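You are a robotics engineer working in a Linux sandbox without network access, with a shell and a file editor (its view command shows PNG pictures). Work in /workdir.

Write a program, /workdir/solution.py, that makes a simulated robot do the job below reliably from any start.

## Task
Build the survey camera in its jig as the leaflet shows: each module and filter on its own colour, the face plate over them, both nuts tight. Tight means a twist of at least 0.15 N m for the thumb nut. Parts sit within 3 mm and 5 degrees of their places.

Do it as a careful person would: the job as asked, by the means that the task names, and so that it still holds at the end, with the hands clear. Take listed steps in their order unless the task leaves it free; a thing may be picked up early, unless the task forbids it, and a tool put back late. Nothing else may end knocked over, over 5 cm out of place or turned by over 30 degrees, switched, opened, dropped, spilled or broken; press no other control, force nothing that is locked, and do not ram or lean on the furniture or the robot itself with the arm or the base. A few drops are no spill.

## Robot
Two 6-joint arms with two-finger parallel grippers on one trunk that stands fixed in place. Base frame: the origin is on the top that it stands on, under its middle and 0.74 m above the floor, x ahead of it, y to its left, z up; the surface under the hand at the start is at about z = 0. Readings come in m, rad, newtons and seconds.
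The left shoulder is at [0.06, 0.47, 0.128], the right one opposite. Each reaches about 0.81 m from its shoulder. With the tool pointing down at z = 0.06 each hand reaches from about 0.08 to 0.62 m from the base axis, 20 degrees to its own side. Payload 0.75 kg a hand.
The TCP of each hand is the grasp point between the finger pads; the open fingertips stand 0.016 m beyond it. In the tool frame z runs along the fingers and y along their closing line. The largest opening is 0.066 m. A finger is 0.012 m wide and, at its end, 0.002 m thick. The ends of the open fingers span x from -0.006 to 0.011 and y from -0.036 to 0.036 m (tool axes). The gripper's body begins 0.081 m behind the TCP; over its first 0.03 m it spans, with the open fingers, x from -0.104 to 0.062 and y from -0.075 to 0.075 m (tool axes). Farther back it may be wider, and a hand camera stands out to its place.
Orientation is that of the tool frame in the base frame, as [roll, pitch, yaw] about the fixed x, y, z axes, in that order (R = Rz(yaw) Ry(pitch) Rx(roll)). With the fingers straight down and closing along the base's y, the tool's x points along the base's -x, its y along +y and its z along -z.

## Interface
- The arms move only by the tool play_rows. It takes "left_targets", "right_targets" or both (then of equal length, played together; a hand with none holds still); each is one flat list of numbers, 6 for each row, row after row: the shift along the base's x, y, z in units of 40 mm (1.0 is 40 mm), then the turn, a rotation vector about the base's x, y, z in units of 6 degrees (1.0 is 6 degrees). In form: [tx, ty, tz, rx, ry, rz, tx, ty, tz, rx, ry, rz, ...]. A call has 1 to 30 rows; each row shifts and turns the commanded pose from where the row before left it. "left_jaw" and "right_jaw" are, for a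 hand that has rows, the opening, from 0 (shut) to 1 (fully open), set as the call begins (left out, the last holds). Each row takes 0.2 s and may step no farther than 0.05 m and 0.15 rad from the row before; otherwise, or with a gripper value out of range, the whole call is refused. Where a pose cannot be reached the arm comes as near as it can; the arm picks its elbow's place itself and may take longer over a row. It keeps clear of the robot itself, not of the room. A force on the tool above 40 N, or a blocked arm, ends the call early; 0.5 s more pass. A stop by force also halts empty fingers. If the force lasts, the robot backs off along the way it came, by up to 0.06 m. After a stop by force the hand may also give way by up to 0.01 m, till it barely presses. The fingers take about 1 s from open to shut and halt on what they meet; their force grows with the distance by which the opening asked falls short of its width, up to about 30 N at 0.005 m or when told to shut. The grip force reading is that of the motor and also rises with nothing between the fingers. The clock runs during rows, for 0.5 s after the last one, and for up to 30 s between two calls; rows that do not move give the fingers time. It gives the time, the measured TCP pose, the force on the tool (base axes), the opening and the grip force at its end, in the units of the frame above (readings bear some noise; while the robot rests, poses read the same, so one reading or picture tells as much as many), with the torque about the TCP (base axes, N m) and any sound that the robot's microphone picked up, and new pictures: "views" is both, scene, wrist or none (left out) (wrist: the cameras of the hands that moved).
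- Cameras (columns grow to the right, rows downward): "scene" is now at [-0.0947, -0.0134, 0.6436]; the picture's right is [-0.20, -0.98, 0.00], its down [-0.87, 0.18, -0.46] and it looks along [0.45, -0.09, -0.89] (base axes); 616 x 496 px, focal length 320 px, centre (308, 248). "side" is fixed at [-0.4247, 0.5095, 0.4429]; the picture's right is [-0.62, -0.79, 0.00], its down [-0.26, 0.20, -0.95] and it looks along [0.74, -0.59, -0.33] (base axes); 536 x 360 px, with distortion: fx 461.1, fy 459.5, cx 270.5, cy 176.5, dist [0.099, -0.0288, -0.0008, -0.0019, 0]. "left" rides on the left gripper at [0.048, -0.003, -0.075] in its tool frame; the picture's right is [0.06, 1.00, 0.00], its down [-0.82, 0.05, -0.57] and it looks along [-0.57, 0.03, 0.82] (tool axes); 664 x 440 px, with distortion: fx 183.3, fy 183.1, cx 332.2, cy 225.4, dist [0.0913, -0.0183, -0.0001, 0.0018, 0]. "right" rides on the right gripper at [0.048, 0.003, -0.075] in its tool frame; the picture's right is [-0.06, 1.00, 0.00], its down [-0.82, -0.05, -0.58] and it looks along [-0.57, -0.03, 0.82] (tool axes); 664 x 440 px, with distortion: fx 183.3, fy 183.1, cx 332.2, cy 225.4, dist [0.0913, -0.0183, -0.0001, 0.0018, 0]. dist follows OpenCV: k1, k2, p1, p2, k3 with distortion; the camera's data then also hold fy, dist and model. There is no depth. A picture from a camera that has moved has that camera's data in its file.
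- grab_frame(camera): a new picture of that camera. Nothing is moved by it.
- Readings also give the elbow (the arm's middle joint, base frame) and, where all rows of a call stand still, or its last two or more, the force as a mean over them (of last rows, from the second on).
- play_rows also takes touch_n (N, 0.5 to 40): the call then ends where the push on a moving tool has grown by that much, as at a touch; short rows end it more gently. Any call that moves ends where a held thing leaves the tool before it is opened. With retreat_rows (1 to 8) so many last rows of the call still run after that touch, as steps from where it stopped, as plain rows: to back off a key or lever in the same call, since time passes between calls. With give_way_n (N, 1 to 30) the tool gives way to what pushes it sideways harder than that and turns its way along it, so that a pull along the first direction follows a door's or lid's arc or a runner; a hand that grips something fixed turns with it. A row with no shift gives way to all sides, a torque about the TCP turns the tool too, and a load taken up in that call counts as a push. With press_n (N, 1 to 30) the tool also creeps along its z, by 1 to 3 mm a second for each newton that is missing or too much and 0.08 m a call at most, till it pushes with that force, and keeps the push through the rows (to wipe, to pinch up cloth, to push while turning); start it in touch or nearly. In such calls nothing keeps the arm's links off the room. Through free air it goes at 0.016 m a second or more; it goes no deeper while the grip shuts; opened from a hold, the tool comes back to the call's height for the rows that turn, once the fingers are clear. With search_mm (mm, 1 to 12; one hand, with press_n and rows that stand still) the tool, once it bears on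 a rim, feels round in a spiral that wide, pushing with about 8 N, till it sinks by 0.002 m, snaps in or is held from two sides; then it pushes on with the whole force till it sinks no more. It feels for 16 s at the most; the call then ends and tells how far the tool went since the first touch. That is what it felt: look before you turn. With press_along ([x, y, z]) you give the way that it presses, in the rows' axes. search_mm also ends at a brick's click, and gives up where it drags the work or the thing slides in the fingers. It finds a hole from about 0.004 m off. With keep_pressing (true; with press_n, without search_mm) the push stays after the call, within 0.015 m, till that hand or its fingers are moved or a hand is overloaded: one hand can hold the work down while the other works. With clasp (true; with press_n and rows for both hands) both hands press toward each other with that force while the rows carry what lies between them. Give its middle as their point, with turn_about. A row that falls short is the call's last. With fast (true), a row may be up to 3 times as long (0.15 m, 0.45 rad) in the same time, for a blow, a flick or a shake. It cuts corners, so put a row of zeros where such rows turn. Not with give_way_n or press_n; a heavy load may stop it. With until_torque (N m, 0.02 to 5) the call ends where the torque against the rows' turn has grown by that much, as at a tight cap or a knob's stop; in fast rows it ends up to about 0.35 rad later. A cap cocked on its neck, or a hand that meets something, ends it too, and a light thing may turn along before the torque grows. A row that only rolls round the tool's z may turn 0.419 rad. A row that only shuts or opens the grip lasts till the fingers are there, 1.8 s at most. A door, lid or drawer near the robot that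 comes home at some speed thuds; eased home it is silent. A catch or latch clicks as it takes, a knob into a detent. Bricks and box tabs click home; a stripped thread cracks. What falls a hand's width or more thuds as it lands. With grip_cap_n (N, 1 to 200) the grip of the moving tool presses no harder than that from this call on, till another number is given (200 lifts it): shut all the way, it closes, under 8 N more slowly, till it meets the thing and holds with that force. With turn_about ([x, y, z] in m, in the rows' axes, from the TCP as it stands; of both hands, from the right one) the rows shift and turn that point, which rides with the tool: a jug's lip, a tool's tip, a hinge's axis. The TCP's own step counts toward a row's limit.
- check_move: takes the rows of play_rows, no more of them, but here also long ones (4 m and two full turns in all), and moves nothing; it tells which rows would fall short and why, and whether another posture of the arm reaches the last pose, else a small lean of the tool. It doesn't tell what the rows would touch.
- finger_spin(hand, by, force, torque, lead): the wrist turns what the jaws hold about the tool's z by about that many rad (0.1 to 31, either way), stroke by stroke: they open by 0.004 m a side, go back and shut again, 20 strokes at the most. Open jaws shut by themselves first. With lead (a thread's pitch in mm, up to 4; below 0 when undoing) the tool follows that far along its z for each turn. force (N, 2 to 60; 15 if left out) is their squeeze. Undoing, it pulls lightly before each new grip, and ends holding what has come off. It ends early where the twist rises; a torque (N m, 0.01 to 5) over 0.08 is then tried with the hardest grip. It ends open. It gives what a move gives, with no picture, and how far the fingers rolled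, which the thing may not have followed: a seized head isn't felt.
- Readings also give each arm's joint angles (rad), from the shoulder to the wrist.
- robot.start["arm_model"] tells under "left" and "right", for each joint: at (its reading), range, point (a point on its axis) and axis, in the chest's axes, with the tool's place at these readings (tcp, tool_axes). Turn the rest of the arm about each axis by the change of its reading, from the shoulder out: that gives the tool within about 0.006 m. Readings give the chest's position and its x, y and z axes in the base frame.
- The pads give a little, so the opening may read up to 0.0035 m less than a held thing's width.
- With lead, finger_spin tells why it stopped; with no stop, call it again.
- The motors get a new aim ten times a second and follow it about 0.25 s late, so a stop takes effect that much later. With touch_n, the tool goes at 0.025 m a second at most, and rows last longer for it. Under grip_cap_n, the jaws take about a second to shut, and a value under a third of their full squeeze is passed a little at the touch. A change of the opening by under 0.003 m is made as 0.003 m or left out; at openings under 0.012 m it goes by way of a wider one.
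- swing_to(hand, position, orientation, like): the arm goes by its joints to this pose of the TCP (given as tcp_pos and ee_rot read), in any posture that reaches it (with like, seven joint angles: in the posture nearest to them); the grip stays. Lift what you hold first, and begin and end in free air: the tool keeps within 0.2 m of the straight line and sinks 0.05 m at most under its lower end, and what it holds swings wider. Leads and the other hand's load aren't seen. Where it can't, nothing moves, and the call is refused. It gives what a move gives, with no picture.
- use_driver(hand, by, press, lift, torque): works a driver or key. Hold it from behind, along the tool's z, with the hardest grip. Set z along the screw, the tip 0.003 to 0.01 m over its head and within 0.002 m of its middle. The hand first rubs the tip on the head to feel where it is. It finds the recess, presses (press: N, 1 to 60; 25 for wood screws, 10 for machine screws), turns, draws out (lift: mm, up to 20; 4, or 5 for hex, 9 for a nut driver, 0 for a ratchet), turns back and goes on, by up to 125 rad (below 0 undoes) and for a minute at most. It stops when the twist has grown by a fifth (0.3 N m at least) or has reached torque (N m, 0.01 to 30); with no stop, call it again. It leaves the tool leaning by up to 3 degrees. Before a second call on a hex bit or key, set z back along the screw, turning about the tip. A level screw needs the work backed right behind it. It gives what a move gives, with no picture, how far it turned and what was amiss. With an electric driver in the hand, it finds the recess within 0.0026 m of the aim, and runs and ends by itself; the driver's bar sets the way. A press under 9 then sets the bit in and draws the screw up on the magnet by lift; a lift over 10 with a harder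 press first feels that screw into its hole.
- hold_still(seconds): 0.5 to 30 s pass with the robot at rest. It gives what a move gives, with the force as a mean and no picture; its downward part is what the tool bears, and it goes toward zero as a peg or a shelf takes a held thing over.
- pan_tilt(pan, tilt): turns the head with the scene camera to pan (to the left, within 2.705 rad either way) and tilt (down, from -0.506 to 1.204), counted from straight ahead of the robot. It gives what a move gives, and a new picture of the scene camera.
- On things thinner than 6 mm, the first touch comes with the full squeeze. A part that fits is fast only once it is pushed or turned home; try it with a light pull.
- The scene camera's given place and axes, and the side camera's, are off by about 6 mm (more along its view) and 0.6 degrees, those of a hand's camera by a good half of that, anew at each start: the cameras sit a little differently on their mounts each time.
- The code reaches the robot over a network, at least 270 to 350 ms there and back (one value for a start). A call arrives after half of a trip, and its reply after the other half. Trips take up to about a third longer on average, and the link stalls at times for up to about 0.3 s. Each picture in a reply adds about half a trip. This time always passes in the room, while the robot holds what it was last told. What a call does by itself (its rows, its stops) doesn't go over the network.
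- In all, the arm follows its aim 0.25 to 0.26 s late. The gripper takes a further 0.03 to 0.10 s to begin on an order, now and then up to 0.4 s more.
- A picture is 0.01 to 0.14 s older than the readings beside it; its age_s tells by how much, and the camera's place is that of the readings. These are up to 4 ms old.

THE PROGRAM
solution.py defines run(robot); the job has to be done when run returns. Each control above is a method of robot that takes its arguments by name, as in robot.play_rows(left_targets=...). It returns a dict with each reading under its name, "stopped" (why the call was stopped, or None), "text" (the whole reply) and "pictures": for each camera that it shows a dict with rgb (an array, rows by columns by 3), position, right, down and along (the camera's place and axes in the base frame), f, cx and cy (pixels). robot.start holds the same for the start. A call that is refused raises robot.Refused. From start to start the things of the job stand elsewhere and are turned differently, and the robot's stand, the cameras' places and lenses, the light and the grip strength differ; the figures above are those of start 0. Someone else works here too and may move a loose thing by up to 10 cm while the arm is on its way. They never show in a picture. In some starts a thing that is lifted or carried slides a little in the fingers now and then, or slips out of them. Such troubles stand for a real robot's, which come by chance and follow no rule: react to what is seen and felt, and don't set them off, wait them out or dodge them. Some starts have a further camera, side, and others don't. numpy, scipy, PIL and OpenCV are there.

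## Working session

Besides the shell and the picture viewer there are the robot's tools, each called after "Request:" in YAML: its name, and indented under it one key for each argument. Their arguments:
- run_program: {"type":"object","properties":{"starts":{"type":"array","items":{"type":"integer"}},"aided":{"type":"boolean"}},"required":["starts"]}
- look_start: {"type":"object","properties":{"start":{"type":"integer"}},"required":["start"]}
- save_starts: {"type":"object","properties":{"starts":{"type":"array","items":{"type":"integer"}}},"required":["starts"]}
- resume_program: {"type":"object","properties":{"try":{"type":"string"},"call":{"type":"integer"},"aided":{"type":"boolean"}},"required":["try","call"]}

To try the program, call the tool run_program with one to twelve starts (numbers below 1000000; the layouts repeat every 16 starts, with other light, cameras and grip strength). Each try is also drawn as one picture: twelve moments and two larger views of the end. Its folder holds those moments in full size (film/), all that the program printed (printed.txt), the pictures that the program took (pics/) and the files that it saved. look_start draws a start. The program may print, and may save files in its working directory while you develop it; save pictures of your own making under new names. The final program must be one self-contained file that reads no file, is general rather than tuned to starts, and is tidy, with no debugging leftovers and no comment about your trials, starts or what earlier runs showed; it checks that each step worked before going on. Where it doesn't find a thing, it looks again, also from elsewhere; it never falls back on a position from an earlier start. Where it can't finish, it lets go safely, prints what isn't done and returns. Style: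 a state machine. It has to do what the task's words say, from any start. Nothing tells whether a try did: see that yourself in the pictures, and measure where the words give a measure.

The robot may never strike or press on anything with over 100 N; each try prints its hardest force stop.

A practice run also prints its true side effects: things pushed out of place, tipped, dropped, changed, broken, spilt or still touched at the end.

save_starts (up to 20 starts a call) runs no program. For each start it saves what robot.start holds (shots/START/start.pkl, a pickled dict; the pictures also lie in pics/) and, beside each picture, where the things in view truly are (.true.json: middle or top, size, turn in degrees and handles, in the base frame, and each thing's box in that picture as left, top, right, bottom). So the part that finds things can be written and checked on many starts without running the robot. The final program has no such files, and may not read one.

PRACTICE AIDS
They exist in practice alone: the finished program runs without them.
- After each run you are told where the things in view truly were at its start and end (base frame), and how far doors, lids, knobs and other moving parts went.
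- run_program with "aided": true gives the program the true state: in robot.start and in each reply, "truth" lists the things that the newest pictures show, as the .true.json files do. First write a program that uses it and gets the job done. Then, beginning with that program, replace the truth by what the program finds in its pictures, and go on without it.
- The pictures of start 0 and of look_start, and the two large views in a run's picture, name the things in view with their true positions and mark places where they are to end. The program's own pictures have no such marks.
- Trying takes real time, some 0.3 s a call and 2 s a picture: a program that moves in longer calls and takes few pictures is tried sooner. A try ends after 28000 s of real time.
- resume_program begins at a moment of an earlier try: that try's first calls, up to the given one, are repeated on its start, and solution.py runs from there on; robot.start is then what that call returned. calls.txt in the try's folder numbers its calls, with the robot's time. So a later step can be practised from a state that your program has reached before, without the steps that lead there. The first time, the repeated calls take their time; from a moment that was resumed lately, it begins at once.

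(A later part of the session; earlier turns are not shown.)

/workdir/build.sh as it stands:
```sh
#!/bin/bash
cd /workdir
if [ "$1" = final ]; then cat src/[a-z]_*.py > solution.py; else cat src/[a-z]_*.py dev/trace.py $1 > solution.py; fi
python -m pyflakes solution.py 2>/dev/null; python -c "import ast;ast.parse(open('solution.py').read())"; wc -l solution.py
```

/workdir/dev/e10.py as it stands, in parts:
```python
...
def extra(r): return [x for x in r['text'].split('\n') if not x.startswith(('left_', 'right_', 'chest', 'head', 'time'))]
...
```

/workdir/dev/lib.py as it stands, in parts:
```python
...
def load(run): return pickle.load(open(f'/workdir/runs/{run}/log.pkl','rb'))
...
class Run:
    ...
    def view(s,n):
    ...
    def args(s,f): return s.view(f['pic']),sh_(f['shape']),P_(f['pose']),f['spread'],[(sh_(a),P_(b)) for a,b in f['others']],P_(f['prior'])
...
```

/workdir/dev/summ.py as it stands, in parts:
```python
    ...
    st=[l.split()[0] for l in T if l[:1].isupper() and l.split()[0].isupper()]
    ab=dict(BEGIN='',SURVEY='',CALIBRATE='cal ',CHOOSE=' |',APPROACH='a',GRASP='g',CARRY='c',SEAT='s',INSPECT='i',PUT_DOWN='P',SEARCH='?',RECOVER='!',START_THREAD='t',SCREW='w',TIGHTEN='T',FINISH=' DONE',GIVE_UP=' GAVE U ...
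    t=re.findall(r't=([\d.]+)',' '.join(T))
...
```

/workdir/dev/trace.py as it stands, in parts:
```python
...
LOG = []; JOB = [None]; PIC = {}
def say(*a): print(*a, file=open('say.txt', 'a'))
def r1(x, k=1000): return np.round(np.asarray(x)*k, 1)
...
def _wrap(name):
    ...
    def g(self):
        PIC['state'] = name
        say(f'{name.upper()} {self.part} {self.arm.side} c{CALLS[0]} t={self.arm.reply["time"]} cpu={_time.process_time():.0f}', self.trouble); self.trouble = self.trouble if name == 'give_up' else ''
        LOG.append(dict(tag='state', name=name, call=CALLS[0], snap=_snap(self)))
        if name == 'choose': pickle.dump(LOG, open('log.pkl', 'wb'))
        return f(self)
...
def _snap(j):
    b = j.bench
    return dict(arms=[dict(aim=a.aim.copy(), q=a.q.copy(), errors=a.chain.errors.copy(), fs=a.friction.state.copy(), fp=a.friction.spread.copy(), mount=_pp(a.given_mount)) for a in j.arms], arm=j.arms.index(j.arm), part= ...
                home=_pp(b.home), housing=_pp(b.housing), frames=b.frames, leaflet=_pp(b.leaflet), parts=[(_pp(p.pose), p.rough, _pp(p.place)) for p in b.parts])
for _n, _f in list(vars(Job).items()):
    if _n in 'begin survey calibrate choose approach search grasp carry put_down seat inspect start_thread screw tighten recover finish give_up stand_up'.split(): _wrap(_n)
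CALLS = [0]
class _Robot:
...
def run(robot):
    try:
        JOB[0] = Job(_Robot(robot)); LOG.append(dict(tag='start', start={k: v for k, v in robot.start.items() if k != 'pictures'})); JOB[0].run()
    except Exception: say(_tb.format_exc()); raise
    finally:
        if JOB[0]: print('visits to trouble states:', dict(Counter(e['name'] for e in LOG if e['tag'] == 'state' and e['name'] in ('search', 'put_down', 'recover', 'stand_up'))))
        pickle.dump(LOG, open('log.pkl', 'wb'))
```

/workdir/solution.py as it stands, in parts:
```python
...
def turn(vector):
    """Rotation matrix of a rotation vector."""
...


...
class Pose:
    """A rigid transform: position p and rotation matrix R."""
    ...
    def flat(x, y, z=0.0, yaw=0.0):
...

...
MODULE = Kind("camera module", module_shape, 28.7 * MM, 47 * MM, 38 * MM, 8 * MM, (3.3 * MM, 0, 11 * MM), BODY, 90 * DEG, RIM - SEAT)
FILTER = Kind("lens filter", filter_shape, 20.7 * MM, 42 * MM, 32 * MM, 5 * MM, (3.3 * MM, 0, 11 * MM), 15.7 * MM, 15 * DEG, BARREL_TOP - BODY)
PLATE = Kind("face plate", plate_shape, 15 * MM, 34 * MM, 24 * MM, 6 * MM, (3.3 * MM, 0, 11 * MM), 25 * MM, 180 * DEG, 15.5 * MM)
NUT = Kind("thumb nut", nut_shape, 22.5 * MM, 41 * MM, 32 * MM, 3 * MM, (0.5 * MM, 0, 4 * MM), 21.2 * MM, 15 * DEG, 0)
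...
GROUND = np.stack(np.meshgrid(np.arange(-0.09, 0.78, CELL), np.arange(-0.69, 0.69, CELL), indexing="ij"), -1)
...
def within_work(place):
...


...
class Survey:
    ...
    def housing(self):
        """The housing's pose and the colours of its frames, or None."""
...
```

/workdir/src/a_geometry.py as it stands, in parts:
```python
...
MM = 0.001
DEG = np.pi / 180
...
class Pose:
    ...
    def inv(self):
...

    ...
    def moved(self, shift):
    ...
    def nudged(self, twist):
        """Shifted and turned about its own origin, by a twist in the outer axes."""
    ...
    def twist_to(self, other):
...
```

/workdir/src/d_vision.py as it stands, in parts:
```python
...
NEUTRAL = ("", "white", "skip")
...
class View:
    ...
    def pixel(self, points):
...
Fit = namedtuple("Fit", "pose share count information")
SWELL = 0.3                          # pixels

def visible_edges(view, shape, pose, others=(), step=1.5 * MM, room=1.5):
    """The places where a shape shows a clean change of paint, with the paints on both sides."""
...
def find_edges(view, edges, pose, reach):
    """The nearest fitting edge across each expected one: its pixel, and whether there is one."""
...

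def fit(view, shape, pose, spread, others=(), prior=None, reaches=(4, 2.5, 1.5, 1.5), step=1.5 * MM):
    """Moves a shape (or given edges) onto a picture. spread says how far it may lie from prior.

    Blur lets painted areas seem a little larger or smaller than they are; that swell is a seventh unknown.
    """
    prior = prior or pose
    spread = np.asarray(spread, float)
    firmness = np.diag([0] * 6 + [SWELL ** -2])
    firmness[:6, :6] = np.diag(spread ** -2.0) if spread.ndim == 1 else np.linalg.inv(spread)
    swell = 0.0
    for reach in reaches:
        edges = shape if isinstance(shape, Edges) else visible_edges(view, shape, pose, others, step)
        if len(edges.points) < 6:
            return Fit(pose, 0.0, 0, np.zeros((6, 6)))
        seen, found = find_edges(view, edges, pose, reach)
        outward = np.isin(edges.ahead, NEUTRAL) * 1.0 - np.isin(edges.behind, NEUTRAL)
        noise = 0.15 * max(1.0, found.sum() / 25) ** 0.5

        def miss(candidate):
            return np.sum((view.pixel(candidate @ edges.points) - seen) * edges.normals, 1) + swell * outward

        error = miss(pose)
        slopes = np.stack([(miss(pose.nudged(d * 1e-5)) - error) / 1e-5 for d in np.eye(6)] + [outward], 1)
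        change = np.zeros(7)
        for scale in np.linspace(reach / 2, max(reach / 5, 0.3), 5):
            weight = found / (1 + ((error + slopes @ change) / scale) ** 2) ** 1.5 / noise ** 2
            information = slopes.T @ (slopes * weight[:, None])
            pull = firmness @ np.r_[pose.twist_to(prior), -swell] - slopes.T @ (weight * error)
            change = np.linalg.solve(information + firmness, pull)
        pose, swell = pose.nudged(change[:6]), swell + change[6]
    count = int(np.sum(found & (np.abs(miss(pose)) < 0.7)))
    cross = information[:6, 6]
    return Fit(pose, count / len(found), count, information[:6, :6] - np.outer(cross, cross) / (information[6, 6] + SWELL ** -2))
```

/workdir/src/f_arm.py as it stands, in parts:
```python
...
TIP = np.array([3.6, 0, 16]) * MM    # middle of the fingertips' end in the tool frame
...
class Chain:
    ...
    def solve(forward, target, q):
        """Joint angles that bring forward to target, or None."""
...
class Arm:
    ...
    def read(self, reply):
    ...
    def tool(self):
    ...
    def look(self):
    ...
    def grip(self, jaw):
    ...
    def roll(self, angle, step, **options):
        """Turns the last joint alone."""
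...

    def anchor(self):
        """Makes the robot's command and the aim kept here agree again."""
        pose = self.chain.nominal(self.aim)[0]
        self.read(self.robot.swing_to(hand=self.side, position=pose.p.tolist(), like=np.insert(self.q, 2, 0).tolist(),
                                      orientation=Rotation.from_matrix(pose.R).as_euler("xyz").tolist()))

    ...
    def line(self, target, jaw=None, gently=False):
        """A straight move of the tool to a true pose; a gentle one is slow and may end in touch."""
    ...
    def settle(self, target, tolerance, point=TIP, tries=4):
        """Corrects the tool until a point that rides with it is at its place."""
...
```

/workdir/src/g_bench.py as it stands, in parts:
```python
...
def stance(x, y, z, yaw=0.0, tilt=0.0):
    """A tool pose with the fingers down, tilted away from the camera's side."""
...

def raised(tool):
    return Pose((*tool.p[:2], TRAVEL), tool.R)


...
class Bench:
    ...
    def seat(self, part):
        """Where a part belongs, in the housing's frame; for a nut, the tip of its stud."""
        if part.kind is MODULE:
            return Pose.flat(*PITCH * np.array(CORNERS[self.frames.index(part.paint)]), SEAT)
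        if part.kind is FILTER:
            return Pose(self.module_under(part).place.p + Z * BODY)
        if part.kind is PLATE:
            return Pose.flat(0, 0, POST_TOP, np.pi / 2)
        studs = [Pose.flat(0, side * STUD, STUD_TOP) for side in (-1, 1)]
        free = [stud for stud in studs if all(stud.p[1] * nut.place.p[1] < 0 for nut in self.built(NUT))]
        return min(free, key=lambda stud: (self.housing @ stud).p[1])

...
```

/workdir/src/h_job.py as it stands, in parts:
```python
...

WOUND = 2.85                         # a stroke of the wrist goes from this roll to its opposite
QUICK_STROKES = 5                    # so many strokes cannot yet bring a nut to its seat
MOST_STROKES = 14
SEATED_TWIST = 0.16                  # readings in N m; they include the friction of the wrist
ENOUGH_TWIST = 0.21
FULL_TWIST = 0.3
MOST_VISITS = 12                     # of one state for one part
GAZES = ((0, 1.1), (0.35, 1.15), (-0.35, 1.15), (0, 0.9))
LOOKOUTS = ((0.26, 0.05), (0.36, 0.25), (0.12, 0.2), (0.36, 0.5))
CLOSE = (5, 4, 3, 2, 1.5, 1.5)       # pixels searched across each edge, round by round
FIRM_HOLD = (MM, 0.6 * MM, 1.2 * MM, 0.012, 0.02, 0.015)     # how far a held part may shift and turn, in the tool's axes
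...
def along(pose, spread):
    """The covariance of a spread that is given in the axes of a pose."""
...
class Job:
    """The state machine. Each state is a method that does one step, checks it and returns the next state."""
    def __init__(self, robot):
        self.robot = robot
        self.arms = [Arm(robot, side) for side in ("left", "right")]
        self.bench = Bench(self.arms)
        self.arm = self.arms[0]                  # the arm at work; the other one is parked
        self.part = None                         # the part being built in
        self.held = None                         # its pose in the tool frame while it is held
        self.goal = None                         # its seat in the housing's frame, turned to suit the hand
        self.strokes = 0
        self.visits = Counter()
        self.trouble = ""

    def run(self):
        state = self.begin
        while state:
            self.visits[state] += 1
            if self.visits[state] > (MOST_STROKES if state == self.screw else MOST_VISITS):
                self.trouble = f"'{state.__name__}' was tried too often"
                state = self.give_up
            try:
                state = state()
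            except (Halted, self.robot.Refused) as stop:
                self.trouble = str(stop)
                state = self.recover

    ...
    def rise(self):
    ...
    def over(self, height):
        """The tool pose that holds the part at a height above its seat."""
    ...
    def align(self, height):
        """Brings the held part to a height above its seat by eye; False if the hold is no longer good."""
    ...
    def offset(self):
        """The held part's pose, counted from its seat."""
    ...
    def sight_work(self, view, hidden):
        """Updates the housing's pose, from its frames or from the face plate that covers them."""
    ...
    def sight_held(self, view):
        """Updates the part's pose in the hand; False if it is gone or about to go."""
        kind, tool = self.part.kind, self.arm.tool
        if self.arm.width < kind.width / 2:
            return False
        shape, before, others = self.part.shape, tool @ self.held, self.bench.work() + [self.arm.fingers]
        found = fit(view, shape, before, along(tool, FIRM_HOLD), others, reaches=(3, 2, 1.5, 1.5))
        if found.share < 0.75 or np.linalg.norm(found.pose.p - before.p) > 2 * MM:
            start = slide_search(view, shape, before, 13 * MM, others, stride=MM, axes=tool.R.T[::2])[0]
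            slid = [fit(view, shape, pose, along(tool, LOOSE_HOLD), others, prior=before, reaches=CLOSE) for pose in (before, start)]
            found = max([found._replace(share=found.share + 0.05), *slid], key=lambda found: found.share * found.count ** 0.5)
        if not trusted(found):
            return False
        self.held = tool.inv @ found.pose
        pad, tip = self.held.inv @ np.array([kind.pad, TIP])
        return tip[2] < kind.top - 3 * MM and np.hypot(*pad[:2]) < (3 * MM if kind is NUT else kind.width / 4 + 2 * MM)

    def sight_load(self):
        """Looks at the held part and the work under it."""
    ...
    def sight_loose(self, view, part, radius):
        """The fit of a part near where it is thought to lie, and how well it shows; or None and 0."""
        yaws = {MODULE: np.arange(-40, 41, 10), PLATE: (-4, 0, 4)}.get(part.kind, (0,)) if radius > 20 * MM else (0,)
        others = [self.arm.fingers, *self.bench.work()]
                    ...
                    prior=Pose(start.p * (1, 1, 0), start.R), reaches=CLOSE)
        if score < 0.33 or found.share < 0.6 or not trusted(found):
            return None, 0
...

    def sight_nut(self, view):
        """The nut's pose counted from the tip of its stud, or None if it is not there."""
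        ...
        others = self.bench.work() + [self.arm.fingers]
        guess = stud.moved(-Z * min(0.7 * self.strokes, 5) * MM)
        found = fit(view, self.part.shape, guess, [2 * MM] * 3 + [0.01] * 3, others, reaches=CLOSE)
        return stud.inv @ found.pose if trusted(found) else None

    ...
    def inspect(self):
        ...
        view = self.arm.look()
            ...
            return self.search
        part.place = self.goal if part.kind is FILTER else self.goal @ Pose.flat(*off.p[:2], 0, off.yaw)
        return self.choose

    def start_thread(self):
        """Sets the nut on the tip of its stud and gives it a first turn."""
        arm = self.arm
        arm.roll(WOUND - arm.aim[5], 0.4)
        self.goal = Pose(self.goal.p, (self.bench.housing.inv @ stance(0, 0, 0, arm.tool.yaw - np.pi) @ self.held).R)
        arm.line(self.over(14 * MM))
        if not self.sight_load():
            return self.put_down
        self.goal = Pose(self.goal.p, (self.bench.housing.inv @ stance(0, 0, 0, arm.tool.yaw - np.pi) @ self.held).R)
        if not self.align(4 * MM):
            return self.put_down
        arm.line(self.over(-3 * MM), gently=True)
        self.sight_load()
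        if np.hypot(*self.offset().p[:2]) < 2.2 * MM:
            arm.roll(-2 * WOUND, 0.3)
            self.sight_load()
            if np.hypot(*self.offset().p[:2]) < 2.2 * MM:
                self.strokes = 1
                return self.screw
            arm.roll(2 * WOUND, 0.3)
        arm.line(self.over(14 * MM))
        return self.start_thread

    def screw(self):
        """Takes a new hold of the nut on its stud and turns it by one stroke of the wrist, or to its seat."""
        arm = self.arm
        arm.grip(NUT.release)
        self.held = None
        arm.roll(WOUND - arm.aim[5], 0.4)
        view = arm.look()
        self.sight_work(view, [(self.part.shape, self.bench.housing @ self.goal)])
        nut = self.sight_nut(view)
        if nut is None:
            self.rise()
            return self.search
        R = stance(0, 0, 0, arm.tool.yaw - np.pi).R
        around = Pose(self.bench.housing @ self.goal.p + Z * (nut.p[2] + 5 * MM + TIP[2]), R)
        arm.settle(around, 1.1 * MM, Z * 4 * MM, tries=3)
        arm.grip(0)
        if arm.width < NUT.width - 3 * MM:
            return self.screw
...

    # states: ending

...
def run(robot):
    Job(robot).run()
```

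```bash
cd /workdir && grep -n "" runs/024_start52/say.txt | grep -B8 -A12 "^[0-9]*:SEARCH .* filter" | cut -c1-200; grep -n "" runs/024_start50/say.txt | sed -n '362,391p' | cut -c1-200;  grep -n "" runs/024_start52/say.txt | sed -n '361,376p' | cut -c1-200
```

```text
288:   look#61 c190 t=439.7 w=32.0 tool [254.8   7.8 102.4] truth [([263, -5, 52], -149.0, 0)]
289:     fit sight_work housing:whi 0.99 323 d [-0.3  0.1 -0.1 -0.1 -0.5  0.5] at [281.8  31.3  -0. ] lean 0.1
290:     fit inspect filter:pur 0.85 41 d [ -1.1  -0.2  -2.2  -9.8 -39.5  -0. ] at [255.9   6.1  40.4] lean 2.4
291:CHOOSE purple lens filter right c190 t=439.7 cpu=30 
292:APPROACH green lens filter right c190 t=439.7 cpu=30 
293:   look#62 c192 t=445.3 w=41.9 tool [ 447.  -142.   111.1] truth [([458, -156, 9], 167.0, 0)]
294:     slide filter:gre 0.26 [4. 0. 0. 0.]
295:     fit sight_loose filter:gre 0.78 70 d [  1.4   0.1   0.1 -14.   20.8  -0.2] at [ 454.7 -140.9    0.1] lean 1.4
296:SEARCH green lens filter right c192 t=445.3 cpu=31 
297:APPROACH green lens filter right c194 t=452.0 cpu=32 
298:   look#63 c196 t=460.0 w=41.9 tool [ 449.9 -138.9  101.4] truth [([458, -156, 9], 167.0, 0)]
299:     slide filter:gre 0.52 [6. 0. 0. 0.]
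300:     fit sight_loose filter:gre 0.90 83 d [ 0.3  0.1 -0.8 19.2 -1.3 -1.2] at [ 455.4 -140.9   -0.8] lean 1.1
301:GRASP green lens filter right c196 t=460.0 cpu=32 
302:   look#64 c199 t=465.8 w=41.9 tool [ 455.4 -138.4   63.1] truth [([458, -156, 9], 167.0, 0)]
303:     slide filter:gre 0.66 [0. 0. 0. 0.]
304:     fit sight_loose filter:gre 0.90 84 d [-0.3 -0.7  1.2  1.4 18.7 -0.2] at [ 455.1 -141.7    0.4] lean 1.1
305:   grip t=471.8 w=20.6 g=23.8 tz=-0.01 q5=-0.904 lag5=-0  
306:CARRY green lens filter right c203 t=474.7 cpu=32 
307:   look#65 c204 t=475.8 w=20.6 tool [ 455.  -137.8  103.7] truth [([458, -156, 93], 167.0, 0)]
308:     fit sight_held filter:gre 0.89 65 d [ 0.1  0.2 -0.5  9.4  1.2 -0.1] at [ 454.9 -141.3   84. ] lean 0.6
362:   look#82 c262 t=591.7 w=40.5 tool [449.3 173.7 107.1] truth [([454, 182, 11], 117.0, 0), ([391, 194, 11], 36.0, 0)]
363:     slide nut:gol 0.98 [4. 2. 0. 0.]
364:     fit sight_loose nut:gol 0.98 42 d [-0.5 -0.3 -0.   2.8 -2.6 -0. ] at [451.2 177.6  -0. ] lean 0.2
365:     slide nut:gol 0.58 [2. 2. 0. 0.]
366:     fit sight_loose nut:gol 0.87 45 d [-0.1  0.3  0.5  0.2  1.9 -0. ] at [387.7 189.7   0.5] lean 0.1
367:GRASP gold thumb nut left c262 t=591.7 cpu=42 
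368:   look#83 c265 t=598.5 w=40.5 tool [450.  180.3  56.3] truth [([454, 182, 11], 117.0, 0), ([391, 194, 11], 36.0, 0)]
369:     slide nut:gol 0.99 [0. 0. 0. 0.]
370:     fit sight_loose nut:gol 1.00 39 d [ 0.3 -0.1 -0.1  3.1  2.8 -0. ] at [451.6 177.5  -0.1] lean 0.2
371:   grip t=604.5 w=22.5 g=33.0 tz=-0.02 q5=0.171 lag5=10  
372:CARRY gold thumb nut left c269 t=607.1 cpu=44 
373:   look#84 c270 t=608.2 w=22.5 tool [454.9 176.7 113.3] truth [([457, 181, 106], 117.0, 1), ([391, 194, 11], 36.0, 0)]
374:     fit sight_held nut:gol 1.00 39 d [-0.1 -0.   0.8  6.4 17.7  0. ] at [454.3 176.9  95.1] lean 0.5
375:PUT_DOWN gold thumb nut left c270 t=608.2 cpu=44 
376:   look#85 c273 t=618.0 w=22.5 tool [164.9   0.7  35.3] truth [([169, 5, 28], 87.0, 1), ([391, 194, 11], 36.0, 0)]
377:     fit sight_held nut:gol 0.97 38 d [ 0.3 -0.3 -0.8  9.2  3.3 -0. ] at [164.8   0.9  16.3] lean 0.9
378:   grip t=623.8 w=40.5 g=0.1 tz=0.04 q5=0.365 lag5=4  
379:APPROACH gold thumb nut left c277 t=626.6 cpu=46 
380:   look#86 c280 t=638.1 w=41.1 tool [164.5   1.5 101.3] truth [([169, 2, 11], 87.0, 0), ([391, 194, 11], 36.0, 0)]
381:     slide nut:gol 0.98 [ 0. -2.  0.  0.]
382:     fit sight_loose nut:gol 0.96 46 d [ 0.5 -0.4  0.2 -4.3  3.7 -0. ] at [165.5  -2.4   0.2] lean 0.3
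383:GRASP gold thumb nut right c280 t=638.1 cpu=46 
384:   look#87 c283 t=643.7 w=41.1 tool [167.6  -1.7  62.8] truth [([169, 2, 11], 87.0, 0), ([391, 194, 11], 36.0, 0)]
385:     slide nut:gol 0.97 [0. 0. 0. 0.]
386:     fit sight_loose nut:gol 0.98 40 d [ -0.1  -0.5   0.2 -14.7   2.4  -0.3] at [165.3  -3.    0.5] lean 0.9
387:   grip t=649.7 w=22.5 g=33.2 tz=-0.01 q5=-0.206 lag5=3  
388:CARRY gold thumb nut right c287 t=652.4 cpu=46 
389:   look#88 c288 t=653.5 w=22.5 tool [166.4  -3.7 104.9] truth [([170, 1, 96], 86.0, 0), ([391, 194, 11], 36.0, 0)]
390:     fit sight_held nut:gol 0.93 37 d [ -0.1   0.2   0.1 -10.1   9.2  -0.2] at [166.4  -4.1  85.9] lean 1.0
391:START_THREAD gold thumb nut right c289 t=660.0 cpu=46 
361:APPROACH gold thumb nut right c236 t=548.8 cpu=40 
362:   look#77 c239 t=560.3 w=41.0 tool [150.9 198.2 104.9] truth [([285, 202, 11], 61.0, 0), ([158, 188, 11], 167.0, 0)]
363:     slide nut:gol 0.91 [0. 0. 0. 0.]
364:     fit sight_loose nut:gol 1.00 45 d [ 0.7 -0.6  0.2  7.3 -0.7 -0. ] at [150.6 198.3   0.2] lean 0.4
365:GRASP gold thumb nut left c239 t=560.3 cpu=41 
366:   look#78 c242 t=566.0 w=41.0 tool [151.7 194.6  61.2] truth [([285, 202, 11], 61.0, 0), ([158, 188, 11], 167.0, 0)]
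367:     slide nut:gol 0.99 [0. 0. 0. 0.]
368:     fit sight_loose nut:gol 0.98 41 d [-0.3  0.3  0.4 14.  -0.3 -0.5] at [150.3 198.6   0.7] lean 0.8
369:   grip t=574.0 w=22.6 g=24.1 tz=-0.02 q5=0.190 lag5=-4  
370:CARRY gold thumb nut left c247 t=576.8 cpu=41 
371:   look#79 c248 t=577.9 w=22.2 tool [151.2 199.5 108.2] truth [([285, 202, 11], 61.0, 0), ([159, 189, 89], 164.0, 1)]
372:     fit sight_held nut:gol 0.09 3 d [ -1.7   0.2  -2.1  -3.3 -12.8   0.1] at [149.2 200.3  86.1] lean 0.8
373:     slide nut:gol 0.82 [  0.5  -1.  -11.    0. ]
374:     fit sight_held nut:gol 0.81 29 d [  0.5  -1.   -9.4 -16.3  -1.5   0. ] at [151.3 199.1  78.8] lean 1.2
375:     fit sight_held nut:gol 0.79 27 d [ -0.1   0.1   1.8 -12.2  -2.5   0.1] at [151.2 199.3  79. ] lean 0.9
376:START_THREAD gold thumb nut left c249 t=582.0 cpu=41 
```

```bash
cd /workdir && python - <<'EOF'
import re
p='src/d_vision.py'; s=open(p).read()
a=s.index('def fit(view'); 
s=s[:a]+'''def fit(view, shape, pose, spread, others=(), prior=None, reaches=(4, 2.5, 1.5, 1.5), step=1.5 * MM):
    """Moves a shape (or given edges) onto a picture. spread says how far it may lie from prior.

    Blur and light let painted areas and thin rings seem a little larger or smaller than they are;
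    these two swells are further unknowns.
    """
    prior = prior or pose
    spread = np.asarray(spread, float)
    firmness = np.diag(np.r_[np.zeros(6), SWELLS ** -2])
    firmness[:6, :6] = np.diag(spread ** -2.0) if spread.ndim == 1 else np.linalg.inv(spread)
    swells = np.zeros(2)
    for reach in reaches:
        edges = shape if isinstance(shape, Edges) else visible_edges(view, shape, pose, others, step)
        if len(edges.points) < 6:
            return Fit(pose, 0.0, 0, np.zeros((6, 6)))
        seen, found = find_edges(view, edges, pose, reach)
        outward = np.c_[np.isin(edges.ahead, NEUTRAL) * 1.0 - np.isin(edges.behind, NEUTRAL), edges.behind == "line"]
        noise = 0.15 * max(1.0, found.sum() / 25) ** 0.5

        def miss(candidate):
            return np.sum((view.pixel(candidate @ edges.points) - seen) * edges.normals, 1) + outward @ swells

        error = miss(pose)
        slopes = np.column_stack([(miss(pose.nudged(d * 1e-5)) - error) / 1e-5 for d in np.eye(6)] + [outward])
        change = np.zeros(8)
        for scale in np.linspace(reach / 2, max(reach / 5, 0.3), 5):
            weight = found / (1 + ((error + slopes @ change) / scale) ** 2) ** 1.5 / noise ** 2
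            information = slopes.T @ (slopes * weight[:, None])
            pull = firmness @ np.r_[pose.twist_to(prior), -swells] - slopes.T @ (weight * error)
            change = np.linalg.solve(information + firmness, pull)
        pose, swells = pose.nudged(change[:6]), swells + change[6:]
    count = int(np.sum(found & (np.abs(miss(pose)) < 0.7)))
    cross = information[:6, 6:]
    return Fit(pose, count / len(found), count, information[:6, :6] - cross @ np.linalg.solve((information + firmness)[6:, 6:], cross.T))
'''
s=s.replace('SWELL = 0.3                          # pixels','SWELLS = np.array([0.3, 0.4])        # pixels')
open(p,'w').write(s)
EOF
cat dev/ev1.py dev/ev2.py; cat > dev/t.py <<'EOF'
from lib import *
for r in sorted(glob.glob('/workdir/runs/02[14]_*')):
    R=Run(os.path.basename(r))
    for f in R.fits:
        if f['who']=='inspect' and len(f['shape'])==4:
            v,shape,pose,spread,others,prior=R.args(f)
            g=fit(v,shape,pose,[MM]*3+[.02]*3,others,reaches=(2.5,1.5,1.5))
            h=fit(v,shape,pose.moved(Z*.0108),[MM]*3+[.02]*3,others,reaches=(2.5,1.5,1.5))
            print(r[-11:],f['pic'],shape[0].paint,np.round((g.pose.p-pose.p)*1e3,1),round(g.share,2),g.count,round(g.pose.lean/DEG,1),'| high',np.round((h.pose.p-pose.p)*1e3,1),round(h.share,2))
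EOF
cd dev && python t.py
```

```text
from lib import *
import lib
for sw in (1e-3,.3):
  lib.SWELL=sw; print('SWELL',sw)
  for n in sys.argv[1:]:
    R=Run(n); out={}
    for f in R.fits:
        if f['who']!='sight_loose' or R.looks[f['pic']]['state']!='grasp': continue
        v,shape,pose,spread,others,prior=R.args(f); shape=fresh(f['shape']); k=kind_of(shape)
        p0=P_(f['found']); top=p0.p+Z*.015; g=v.on_level(v.pixel(top),.015)-Z*.015; p0=Pose.flat(*g,p0.yaw)
        g=fit(v,shape,p0,spread,others,reaches=CLOSE)
        out.setdefault(k.name[-6:],[]).append(f'{g.pose.p[2]*1000:.1f}({g.share:.2f})')
    print(n[-2:],' | '.join(k+' '+' '.join(v[:5]) for k,v in out.items()))
from lib import *
# right and wrong kind on the approach pictures
res={}
for n in sys.argv[1:]:
  for d in glob.glob(f'/workdir/runs/{n}*'):
    R=Run(os.path.basename(d))
    for e in R.looks:
        if e['state']!='approach': continue
        F=[f for f in R.fits if f['pic']==e['n'] and f['who']=='sight_loose']
        if not F or F[0]['share']<.6: continue
        f=F[0]; v,shape,pose,spread,others,prior=R.args(f); k=kind_of(f['shape']); paint=f['shape'][0][-1]
        if k not in (MODULE,FILTER): continue
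        for k2 in (MODULE,FILTER):
            sh=k2.shape(paint); p0=Pose(P_(f['found']).p*(1,1,0))
            st,sc=slide_search(v,sh,p0,.012,others,np.arange(-40,41,10)*DEG if k2 is MODULE else (0,))
            g=fit(v,sh,st,[.01,.01,.0007,.01,.01,.15],others,reaches=CLOSE)
            res.setdefault((k.name,k2.name),[]).append((sc,g.share))
for k,v in res.items(): v=np.array(v); print(k,len(v),'score',np.percentile(v[:,0],[0,10,50,90,100]).round(2),'share',np.percentile(v[:,1],[0,10,50,90,100]).round(2))
021_start48 48 green [1.  0.9 0.1] 1.0 44 0.5 | high [-1.   0.8  9.7] 0.43
021_start49 48 red [ 0.6 -0.1 -0.3] 1.0 33 1.3 | high [1.4 0.4 9.9] 0.47
021_start50 44 purple [ 0.2  0.8 -0.1] 0.98 41 0.6 | high [-0.   0.6  9.6] 0.29
021_start50 51 green [0.8 1.3 0. ] 0.98 44 1.6 | high [-0.2  0.9 10. ] 0.33
021_start50 60 blue [0.2 0.3 0.3] 1.0 55 0.4 | high [-0.5 -0.9  9.5] 0.06
021_start50 70 red [-0.3 -0.4  0.2] 0.98 42 0.8 | high [-0.2  0.3 10.1] 0.38
021_start52 45 red [-0.8  0.6 -0.2] 1.0 44 1.6 | high [ 0.3 -1.  10.4] 0.31
021_start52 54 blue [-0.2 -0.7 -0.2] 0.98 48 0.7 | high [ 0.5 -0.4 11. ] 0.21
021_start52 61 purple [ 0.4 -0.5  1.1] 0.56 24 3.1 | high [ 0.8 -0.5 11.9] 0.37
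024_start48 44 green [1.  1.2 0. ] 1.0 44 1.4 | high [-1.5  1.4  9.8] 0.44
024_start48 51 blue [-0.  -0.2 -0.2] 1.0 33 0.2 | high [-0.4 -0.5 11.7] 0.61
024_start49 48 red [ 0.6 -0.6 -0.2] 1.0 43 0.3 | high [ 1.4 -0.1 10.6] 0.22
024_start50 53 purple [-0.2  0.2 -0.1] 1.0 42 0.9 | high [ 0.3  1.2 10. ] 0.3
024_start50 60 green [ 0.2  0.2 -0. ] 1.0 41 0.7 | high [-0.7  0.5  9.8] 0.35
024_start50 67 blue [0.2 0.9 0.6] 1.0 34 0.5 | high [-0.6  0.1 10.1] 1.0
024_start50 74 red [-0.  -0.1  0.1] 0.95 40 0.5 | high [0.6 0.1 9.2] 0.43
024_start52 47 red [-0.4  0.3  0. ] 0.91 40 0.9 | high [-0.5  0.  11.2] 0.33
024_start52 54 blue [-0.2 -0.   0.1] 0.98 51 1.0 | high [0.5 1.  9.4] 0.17
024_start52 61 purple [-0.8 -0.4 -0.5] 0.83 40 1.3 | high [-0.4 -0.  11.3] 0.16
024_start52 69 green [ 0.   0.2 -0.2] 1.0 45 0.5 | high [ 0.4 -0.3 10.7] 0.24
```

```bash
cd /workdir && cat > dev/revive.py <<'EOF'
"""python dev/revive.py RUN CALL [extra.py]  -> solution.py that goes on from that state's snapshot"""
import sys,glob,pickle,base64,subprocess,zlib
d=glob.glob(f'/workdir/runs/{sys.argv[1]}*')[0]; L=pickle.load(open(d+'/log.pkl','rb')); call=int(sys.argv[2])
e=[e for e in L if e['tag']=='state' and e['call']==call][-1]
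start=[x for x in L if x['tag']=='start'][0]['start']; start={k:v for k,v in start.items() if k not in('truth','text')}
bare=[x['bare'] for x in L if x['tag']=='bare']
blob=base64.b64encode(zlib.compress(pickle.dumps((start,e['snap'],e['name'],bare[-1] if bare else None)))).decode()
src=f'''
import base64, zlib
def revive(robot):
    start, s, name, bare = pickle.loads(zlib.decompress(base64.b64decode("{blob}")))
    r = _Robot(robot); now = robot.start; CALLS[0] = {call}
    pic = dict(rgb=np.zeros((2, 2, 3)), f=1, cx=0, cy=0, right=X, down=Y, along=Z, position=(0, 0, 0))
    r.start = dict(start, pictures=dict(left=pic, right=pic)); j = JOB[0] = Job(r); b = j.bench
    LOG.append(dict(tag='start', start=start))
    P = lambda x: None if x is None else Pose(*x)
    for a, t in zip(j.arms, s['arms']):
        a.aim, a.chain.errors, a.friction.state, a.friction.spread, a.given_mount = t['aim'], t['errors'], t['fs'], t['fp'], P(t['mount']); a.read(now)
    j.arm = j.arms[s['arm']]; j.part = None if s['part'] is None else b.parts[s['part']]; j.held, j.goal = P(s['held']), P(s['goal'])
    j.turned = s.get('turned', 0)
    b.home, b.housing, b.frames, b.leaflet = P(s['home']), P(s['housing']), s['frames'], P(s['leaflet'])
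    b.bare = within_work(GROUND) & (GROUND[..., 0] < .48) if bare is None else bare
    for p, (pose, rough, place) in zip(b.parts, s['parts']): p.pose, p.rough, p.place = P(pose), rough, P(place)
    return j, getattr(j, name)
def go_on(j, state): j.run(state)
def run(robot):
    try: go_on(*revive(robot))
    except Exception: say(_tb.format_exc()); raise
    finally: pickle.dump(LOG, open('log.pkl', 'wb'))
'''
if len(sys.argv)>3: src+=open(sys.argv[3]).read()
open('/tmp/extra.py','w').write(src); subprocess.run(['/workdir/build.sh','/tmp/extra.py']); print(e['name'])
EOF
python - <<'EOF'
p='/workdir/src/h_job.py'; s=open(p).read()
s=s.replace('''WOUND = 2.85                         # a stroke of the wrist goes from this roll to its opposite
QUICK_STROKES = 5                    # so many strokes cannot yet bring a nut to its seat
MOST_STROKES = 14
SEATED_TWIST = 0.16                  # readings in N m; they include the friction of the wrist
ENOUGH_TWIST = 0.21
FULL_TWIST = 0.3
''','''WOUND = 2.85                         # a stroke of the wrist goes from this roll to its opposite
FIRST_TURN = 1.6                     # rad
QUICK_TURN = 34                      # so much turning cannot yet bring a nut to its seat
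MOST_TURN = 70
LEAD = 0.8 * MM / (2 * np.pi)        # of the thread, per rad
SEATED_TWIST = 0.11                  # readings in N m; they include the friction of the wrist
ENOUGH_TWIST = 0.21
FULL_TWIST = 0.3
''')
s=s.replace("self.strokes = 0\n        self.visits","self.turned = 0.0                        # how far the nut has been turned on its stud\n        self.visits")
s=s.replace('''    def run(self):
        state = self.begin
        while state:
            self.visits[state] += 1
            if self.visits[state] > (MOST_STROKES if state == self.screw else MOST_VISITS):''','''    def run(self, state):
        while state:
            self.visits[state] += 1
            if self.visits[state] > MOST_VISITS * (2 if state in (self.regrip, self.screw) else 1):''')
s=s.replace("    Job(robot).run()","    job = Job(robot)\n    job.run(job.begin)")
s=s.replace("if score < 0.33 or found.share","if score < 0.2 or found.share")
s=s.replace("found = fit(view, shape, before, along(tool, FIRM_HOLD), others, reaches=(3, 2, 1.5, 1.5))","""firm = FIRM_HOLD * np.repeat([1, 0.2 if kind is NUT else 1], 3)
        found = fit(view, shape, before, along(tool, firm), others, reaches=(3, 2, 1.5, 1.5))""")
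s=s.replace("guess = stud.moved(-Z * min(0.7 * self.strokes, 5) * MM)\n        found = fit(view, self.part.shape, guess, [2 * MM] * 3 + [0.01] * 3,","guess = stud.moved(-Z * min(MM + LEAD * self.turned, 6 * MM))\n        found = fit(view, self.part.shape, guess, [2 * MM, 2 * MM, MM] + [0.003] * 3,")
s=s.replace('''        part.place = self.goal if part.kind is FILTER else self.goal @ Pose.flat(*off.p[:2], 0, off.yaw)
''','''        if part.kind is PLATE:
            bench.housing = found.pose @ self.goal.inv
        part.place = self.goal @ Pose.flat(*off.p[:2], 0, off.yaw) if part.kind is MODULE else self.goal
''')
a=s.index("    def start_thread(self):"); b=s.index("    # states: ending")
s=s[:a]+'''    def start_thread(self):
        """Sets the nut on the tip of its stud and gives it a first turn."""
        arm = self.arm
        arm.roll(WOUND - arm.aim[5], 0.4)
        self.goal = Pose(self.goal.p, self.bench.housing.R.T @ upright(arm.tool).R @ self.held.R)
        arm.line(self.over(14 * MM))
        if not self.sight_load() or not self.align(4 * MM):
            return self.put_down
        arm.line(self.over(-3.5 * MM), gently=True)
        self.sight_load()
        if np.hypot(*self.offset().p[:2]) < 1.6 * MM and self.offset().p[2] < 2 * MM:
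            if not arm.wind(FIRST_TURN, 0.1):
                self.turned = FIRST_TURN
                return self.regrip
            arm.roll(WOUND - arm.aim[5], 0.1)
        arm.line(self.over(14 * MM))
        return self.start_thread

    def regrip(self):
        """Lets go of the nut on its stud, winds the wrist back and takes the nut again, on the wrist's axis."""
        arm, bench = self.arm, self.bench
        arm.grip(NUT.opening)
        self.held = None
        arm.roll(WOUND - arm.aim[5], 0.4)
        view = arm.look()
        self.sight_work(view, [(self.part.shape, bench.housing @ self.goal)])
        nut = self.sight_nut(view)
        if nut is None:
            self.rise()
            return self.search
        axis = bench.housing @ self.goal @ (nut.p * (0.5, 0.5, 1))
        arm.settle(Pose(axis + Z * (5 * MM + TIP[2]), upright(arm.tool).R), MM, Z * 4 * MM, tries=3)
        arm.grip(0)
        return self.screw if arm.width > NUT.width - 3 * MM else self.regrip

    def screw(self):
        """Turns the nut as far as the wrist goes; slowly, and feeling for it, where its seat may be near."""
        arm = self.arm
        while arm.aim[5] > 0.1 - WOUND:
            quick = QUICK_TURN - self.turned > 0.6
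            before = arm.q[5]
            resisted = arm.wind(min(arm.aim[5] + WOUND, QUICK_TURN - self.turned if quick else 0.6), 0.35 if quick else 0.1)
            self.turned += before - arm.q[5]
            if resisted or arm.twist > SEATED_TWIST:
                return self.tighten
        if self.turned > MOST_TURN:
            self.trouble = "a nut does not come to its seat"
            return self.give_up
        return self.regrip

    def tighten(self):
        """Turns on in small steps until the twist is well over what is asked, then lets go."""
        arm, twists = self.arm, []
        while len(twists) < 11 and sum(twists[-3:]) < 3 * FULL_TWIST:
            arm.roll(-0.02, 0.02)
            twists.append(arm.twist)
            if len(twists) >= 4 and np.mean(twists[-3:]) < SEATED_TWIST:
                return self.screw
        if np.mean(twists[-4:]) < ENOUGH_TWIST:
            return self.regrip
        arm.grip(NUT.opening)
        self.rise()
        view = arm.look()
        self.sight_work(view, [(self.part.shape, self.bench.housing @ self.goal)])
        nut = self.sight_nut(view)
        if nut is None or nut.p[2] > -3 * MM:
            self.trouble = "a nut is stuck above the face plate"
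            return self.give_up
        self.part.place = self.goal.moved(Z * nut.p[2])
        return self.choose

'''+s[b:]
open(p,'w').write(s)
p='/workdir/src/g_bench.py'; s=open(p).read()
s=s.replace('''def raised(tool):''','''def upright(tool):
    return stance(*tool.p, tool.yaw - np.pi)


def raised(tool):''')
open(p,'w').write(s)
p='/workdir/src/f_arm.py'; s=open(p).read()
s=s.replace('''    def anchor(self):''','''    def wind(self, angle, step):
        """Turns what the fingers hold clockwise; True if the twist rose and ended the turn."""
        try:
            self.roll(-angle, step, until_torque=0.1)
        except Halted as stop:
            if "torque" not in str(stop):
                raise
            return True
        return False

    def anchor(self):''')
open(p,'w').write(s)
p='/workdir/dev/trace.py'; s=open(p).read()
s=s.replace("strokes=j.strokes","turned=j.turned").replace("start_thread screw","start_thread regrip screw").replace("JOB[0].run()","JOB[0].run(JOB[0].begin)")
s=s.replace("        if name == 'choose': pickle","        if name == 'calibrate': LOG.append(dict(tag='bare', bare=self.bench.bare))\n        if name == 'choose': pickle")
open(p,'w').write(s)
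p='/workdir/dev/summ.py'; s=open(p).read()
s=s.replace("SCREW='w'","SCREW='w',REGRIP=''")
open(p,'w').write(s)
EOF
cat > dev/x_nut1.py <<'EOF'
def show(j, tag):
    j.arm.look(); T = j.arm.reply.get('truth') or []
    say('   ', tag, 'tz', j.arm.twist, 'lag', round((j.arm.aim-j.arm.q)[5]*1000), 'F', j.arm.reply[j.arm.side+'_wrist_force'], [(t['name'][:5], r1(t['centre']).astype(int).tolist(), t.get('yaw'), t.get('tilt')) for t in T if t['name'] in ('face plate', 'camera housing') ])
def go_on(j, state):
    arm = j.arm
    arm.aim = arm.aim
    arm.roll(WOUND - arm.aim[5], 0.4)
    j.goal = Pose(j.goal.p, j.bench.housing.R.T @ upright(arm.tool).R @ j.held.R)
    arm.line(j.over(14 * MM)); j.sight_load(); j.align(4 * MM)
    arm.line(j.over(-3 * MM), gently=True); j.sight_load(); j.offset(); show(j, 'down')
    for k in range(11):
        arm.roll(-0.5, 0.25); show(j, f'turn {k}')
EOF
python dev/revive.py 024_start50 289 dev/x_nut1.py
```

```text
1735 solution.py
start_thread
```

Request:
resume_program:
  try: "024_start50"
  call: 289
  aided: true

```text
start 50: the program crashed; ended at 687 s after 17 calls; force stops 0; side effects: survey nut1 is still touched; picture: runs/025_start50/film.png
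truly, at the start (base frame, m): blue camera module middle [0.389, -0.177, 0.02], turned -180.0 degrees; blue lens filter middle [0.087, -0.054, 0.009], turned -117.0 degrees; green camera module middle [0.443, -0.027, 0.02], turned 53.0 degrees; green lens filter middle [0.375, -0.082, 0.009], turned 19.0 degrees; red camera module middle [0.146, 0.199, 0.02], turned 179.0 degrees; red lens filter middle [0.296, 0.109, 0.009], turned 138.0 degrees; purple camera module middle [0.102, 0.296, 0.02], turned 86.0 degrees; purple lens filter middle [0.286, -0.323, 0.009], turned -177.0 degrees; face plate middle [0.36, -0.431, 0.013], turned 175.0 degrees; thumb nut middle [0.454, 0.182, 0.011], turned 117.0 degrees; thumb nut middle [0.391, 0.194, 0.011], turned 36.0 degrees; camera housing middle [0.288, -0.08, 0.032], turned -90.0 degrees; leaflet middle [0.653, -0.136, 0.133], turned -90.0 degrees
truly, at the end (base frame, m): blue camera module middle [0.315, -0.054, 0.037], turned -180.0 degrees; blue lens filter middle [0.315, -0.054, 0.054], turned -59.0 degrees; green camera module middle [0.315, -0.104, 0.037], turned 1.0 degrees; green lens filter middle [0.316, -0.104, 0.054], turned -11.0 degrees; red camera module middle [0.265, -0.055, 0.041], turned -1.0 degrees; red lens filter middle [0.266, -0.055, 0.057], turned -19.0 degrees; purple camera module middle [0.265, -0.104, 0.041], turned -90.0 degrees; purple lens filter middle [0.266, -0.104, 0.057], turned 175.0 degrees; face plate middle [0.291, -0.079, 0.062], turned -90.0 degrees; thumb nut middle [0.292, -0.147, 0.068], turned -147.0 degrees; thumb nut middle [0.391, 0.194, 0.011], turned 36.0 degrees; camera housing middle [0.29, -0.079, 0.035], turned -90.0 degrees; leaflet middle [0.653, -0.136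, 0.133], turned -90.0 degrees; torch middle [0.663, 0.44, 0.022], turned -94.0 degrees
Traceback (most recent call last):
  File "solution.py", line 1721, in run
    try: go_on(*revive(robot))
         ~~~~~^^^^^^^^^^^^^^^^
  File "solution.py", line 1735, in go_on
    arm.roll(-0.5, 0.25); show(j, f'turn {k}')
    ~~~~~~~~^^^^^^^^^^^^
  File "solution.py", line 864, in roll
    self.play([self.aim + np.eye(6)[5] * angle * (k + 1) / count for k in range(count)], **options)
    ~~~~~~~~~^^^^^^^^^^^^^^^^^^^^^^^^^^^^^^^^^^^^^^^^^^^^^^^^^^^^^^^^^^^^^^^^^^^^^^^^^^^^^^^^^^^^^^
  File "solution.py", line 1652, in play
    try: _play(self, aims, jaw, **o)
         ~~~~~^^^^^^^^^^^^^^^^^^^^^^
  File "solution.py", line 855, in play
    raise Halted(self.reply["stopped"])
<run_path>.Halted: stopped in row 2 (right hand): the held thing left the tool; the commanded pose is now the measured one
```

```bash
cd /workdir && cut -c1-250 runs/025_start50/say.txt | head -50; cat > dev/t.py <<'EOF'
from lib import *
R=Run('025_start50'); print(len(R.files),len(R.looks))
ims=[cv2.resize(cv2.imread(f)[120:280,250:430],None,fx=2.4,fy=2.4,interpolation=cv2.INTER_CUBIC) for f in R.files[-8:]]
while len(ims)<8: ims.append(0*ims[0])
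cv2.imwrite('/workdir/view/b.png',np.vstack([np.hstack(ims[i:i+4]) for i in (0,4)]))
EOF
cd dev && python t.py
```

```text
   roll t=661.5 w=22.5 g=32.8 tz=0.01 q5=2.837 lag5=13  
   look#0 c292 t=664.6 w=22.5 tool [ 282.7 -153.8   89.6] truth [([287, -150, 81], -110.0, 0), ([391, 194, 11], 36.0, 0)]
     fit sight_held nut:gol 0.93 37 d [ 0.1 -0.2 -0.1  3.1 -1.9 -0. ] at [ 283.  -153.6   70.6] lean 1.1
     fit sight_work plate:bla 0.80 127 d [-0.2  0.  -1.   0.9 -3.  -0.6] at [283.8 -83.1  44.6] lean 0.2
   look#1 c296 t=672.0 w=22.5 tool [ 282.6 -152.7   76.3] truth [([287, -149, 68], -110.0, 0), ([391, 194, 11], 36.0, 0)]
     fit sight_held nut:gol 1.00 41 d [ 0.1  0.2  0.2  3.3 -1.7  0. ] at [ 283.1 -152.4   57.5] lean 1.3
     fit sight_work plate:bla 0.87 118 d [-0.2  0.1  0.2 -0.2  3.5 -0.8] at [283.7 -83.   44.8] lean 0.1
     offset [ 0.1 -0.4  3.4] lean 0.4 held [ 0.5  0.3 18.9]
   look#2 c298 t=675.9 w=22.5 tool [ 283.3 -152.6   73.1] truth [([287, -148, 65], -113.0, 0), ([391, 194, 11], 36.0, 0)]
     fit sight_held nut:gol 0.98 40 d [ 0.  -0.  -1.   1.5 -1.  -0. ] at [ 283.7 -152.2   53.3] lean 1.5
     fit sight_work plate:bla 0.83 106 d [-0.6 -1.  -0.   1.3 -0.7 -6.8] at [283.  -83.9  44.8] lean 0.2
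     offset [-0.3 -2.3 -0.7] lean 0.5 held [ 0.5  0.3 19.8]
   look#3 c299 t=677.5 w=22.5 tool [ 283.3 -152.6   73.1] truth [([287, -148, 65], -113.0, 0), ([391, 194, 11], 36.0, 0)]
    down tz 0.03 lag -1 F [0.9, 2.4, 3.2] [('face ', [287, -80, 59], -90.0, 0), ('camer', [288, -80, 32], -90.0, 0)]
   roll t=679.0 w=22.5 g=32.8 tz=-0.33 q5=2.368 lag5=-32  
   look#4 c301 t=680.1 w=22.5 tool [ 283.1 -150.8   73.2] truth [([287, -149, 65], -108.0, 0), ([391, 194, 11], 36.0, 0)]
    turn 0 tz -0.34 lag -25 F [1.0, 3.8, -0.4] [('face ', [287, -81, 59], -90.0, 0), ('camer', [287, -81, 32], -90.0, 0)]
   roll t=681.5 w=20.1 g=33.2 tz=-0.13 q5=1.847 lag5=-11  
   look#5 c303 t=682.6 w=19.8 tool [ 278.7 -147.4   73.5] truth [([288, -149, 65], -109.0, 1), ([391, 194, 11], 36.0, 0)]
    turn 1 tz -0.13 lag -6 F [-1.9, 3.6, 1.1] [('face ', [288, -81, 60], -90.0, 1), ('camer', [288, -81, 33], -90.0, 1)]
   roll t=684.0 w=9.6 g=29.6 tz=-0.25 q5=1.356 lag5=-20  
   look#6 c305 t=685.1 w=8.7 tool [ 270.5 -146.3   74.2] truth [([290, -148, 66], -113.0, 2), ([391, 194, 11], 36.0, 0)]
    turn 2 tz -0.19 lag -9 F [-11.4, 2.3, 9.8] [('face ', [290, -80, 60], -90.0, 2), ('camer', [289, -80, 33], -90.0, 2)]
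   roll t=687.0 w=0.0 g=19.5 tz=0.03 q5=0.852 lag5=0 stopped in row 2 (right hand): the held thing left the tool; the commanded pose is now the measured one 
Traceback (most recent call last):
  File "solution.py", line 1721, in run
    try: go_on(*revive(robot))
         ~~~~~^^^^^^^^^^^^^^^^
  File "solution.py", line 1735, in go_on
    arm.roll(-0.5, 0.25); show(j, f'turn {k}')
    ~~~~~~~~^^^^^^^^^^^^
  File "solution.py", line 864, in roll
    self.play([self.aim + np.eye(6)[5] * angle * (k + 1) / count for k in range(count)], **options)
    ~~~~~~~~~^^^^^^^^^^^^^^^^^^^^^^^^^^^^^^^^^^^^^^^^^^^^^^^^^^^^^^^^^^^^^^^^^^^^^^^^^^^^^^^^^^^^^^
  File "solution.py", line 1652, in play
    try: _play(self, aims, jaw, **o)
         ~~~~~^^^^^^^^^^^^^^^^^^^^^^
  File "solution.py", line 855, in play
    raise Halted(self.reply["stopped"])
<run_path>.Halted: stopped in row 2 (right hand): the held thing left the tool; the commanded pose is now the measured one

7 7
```

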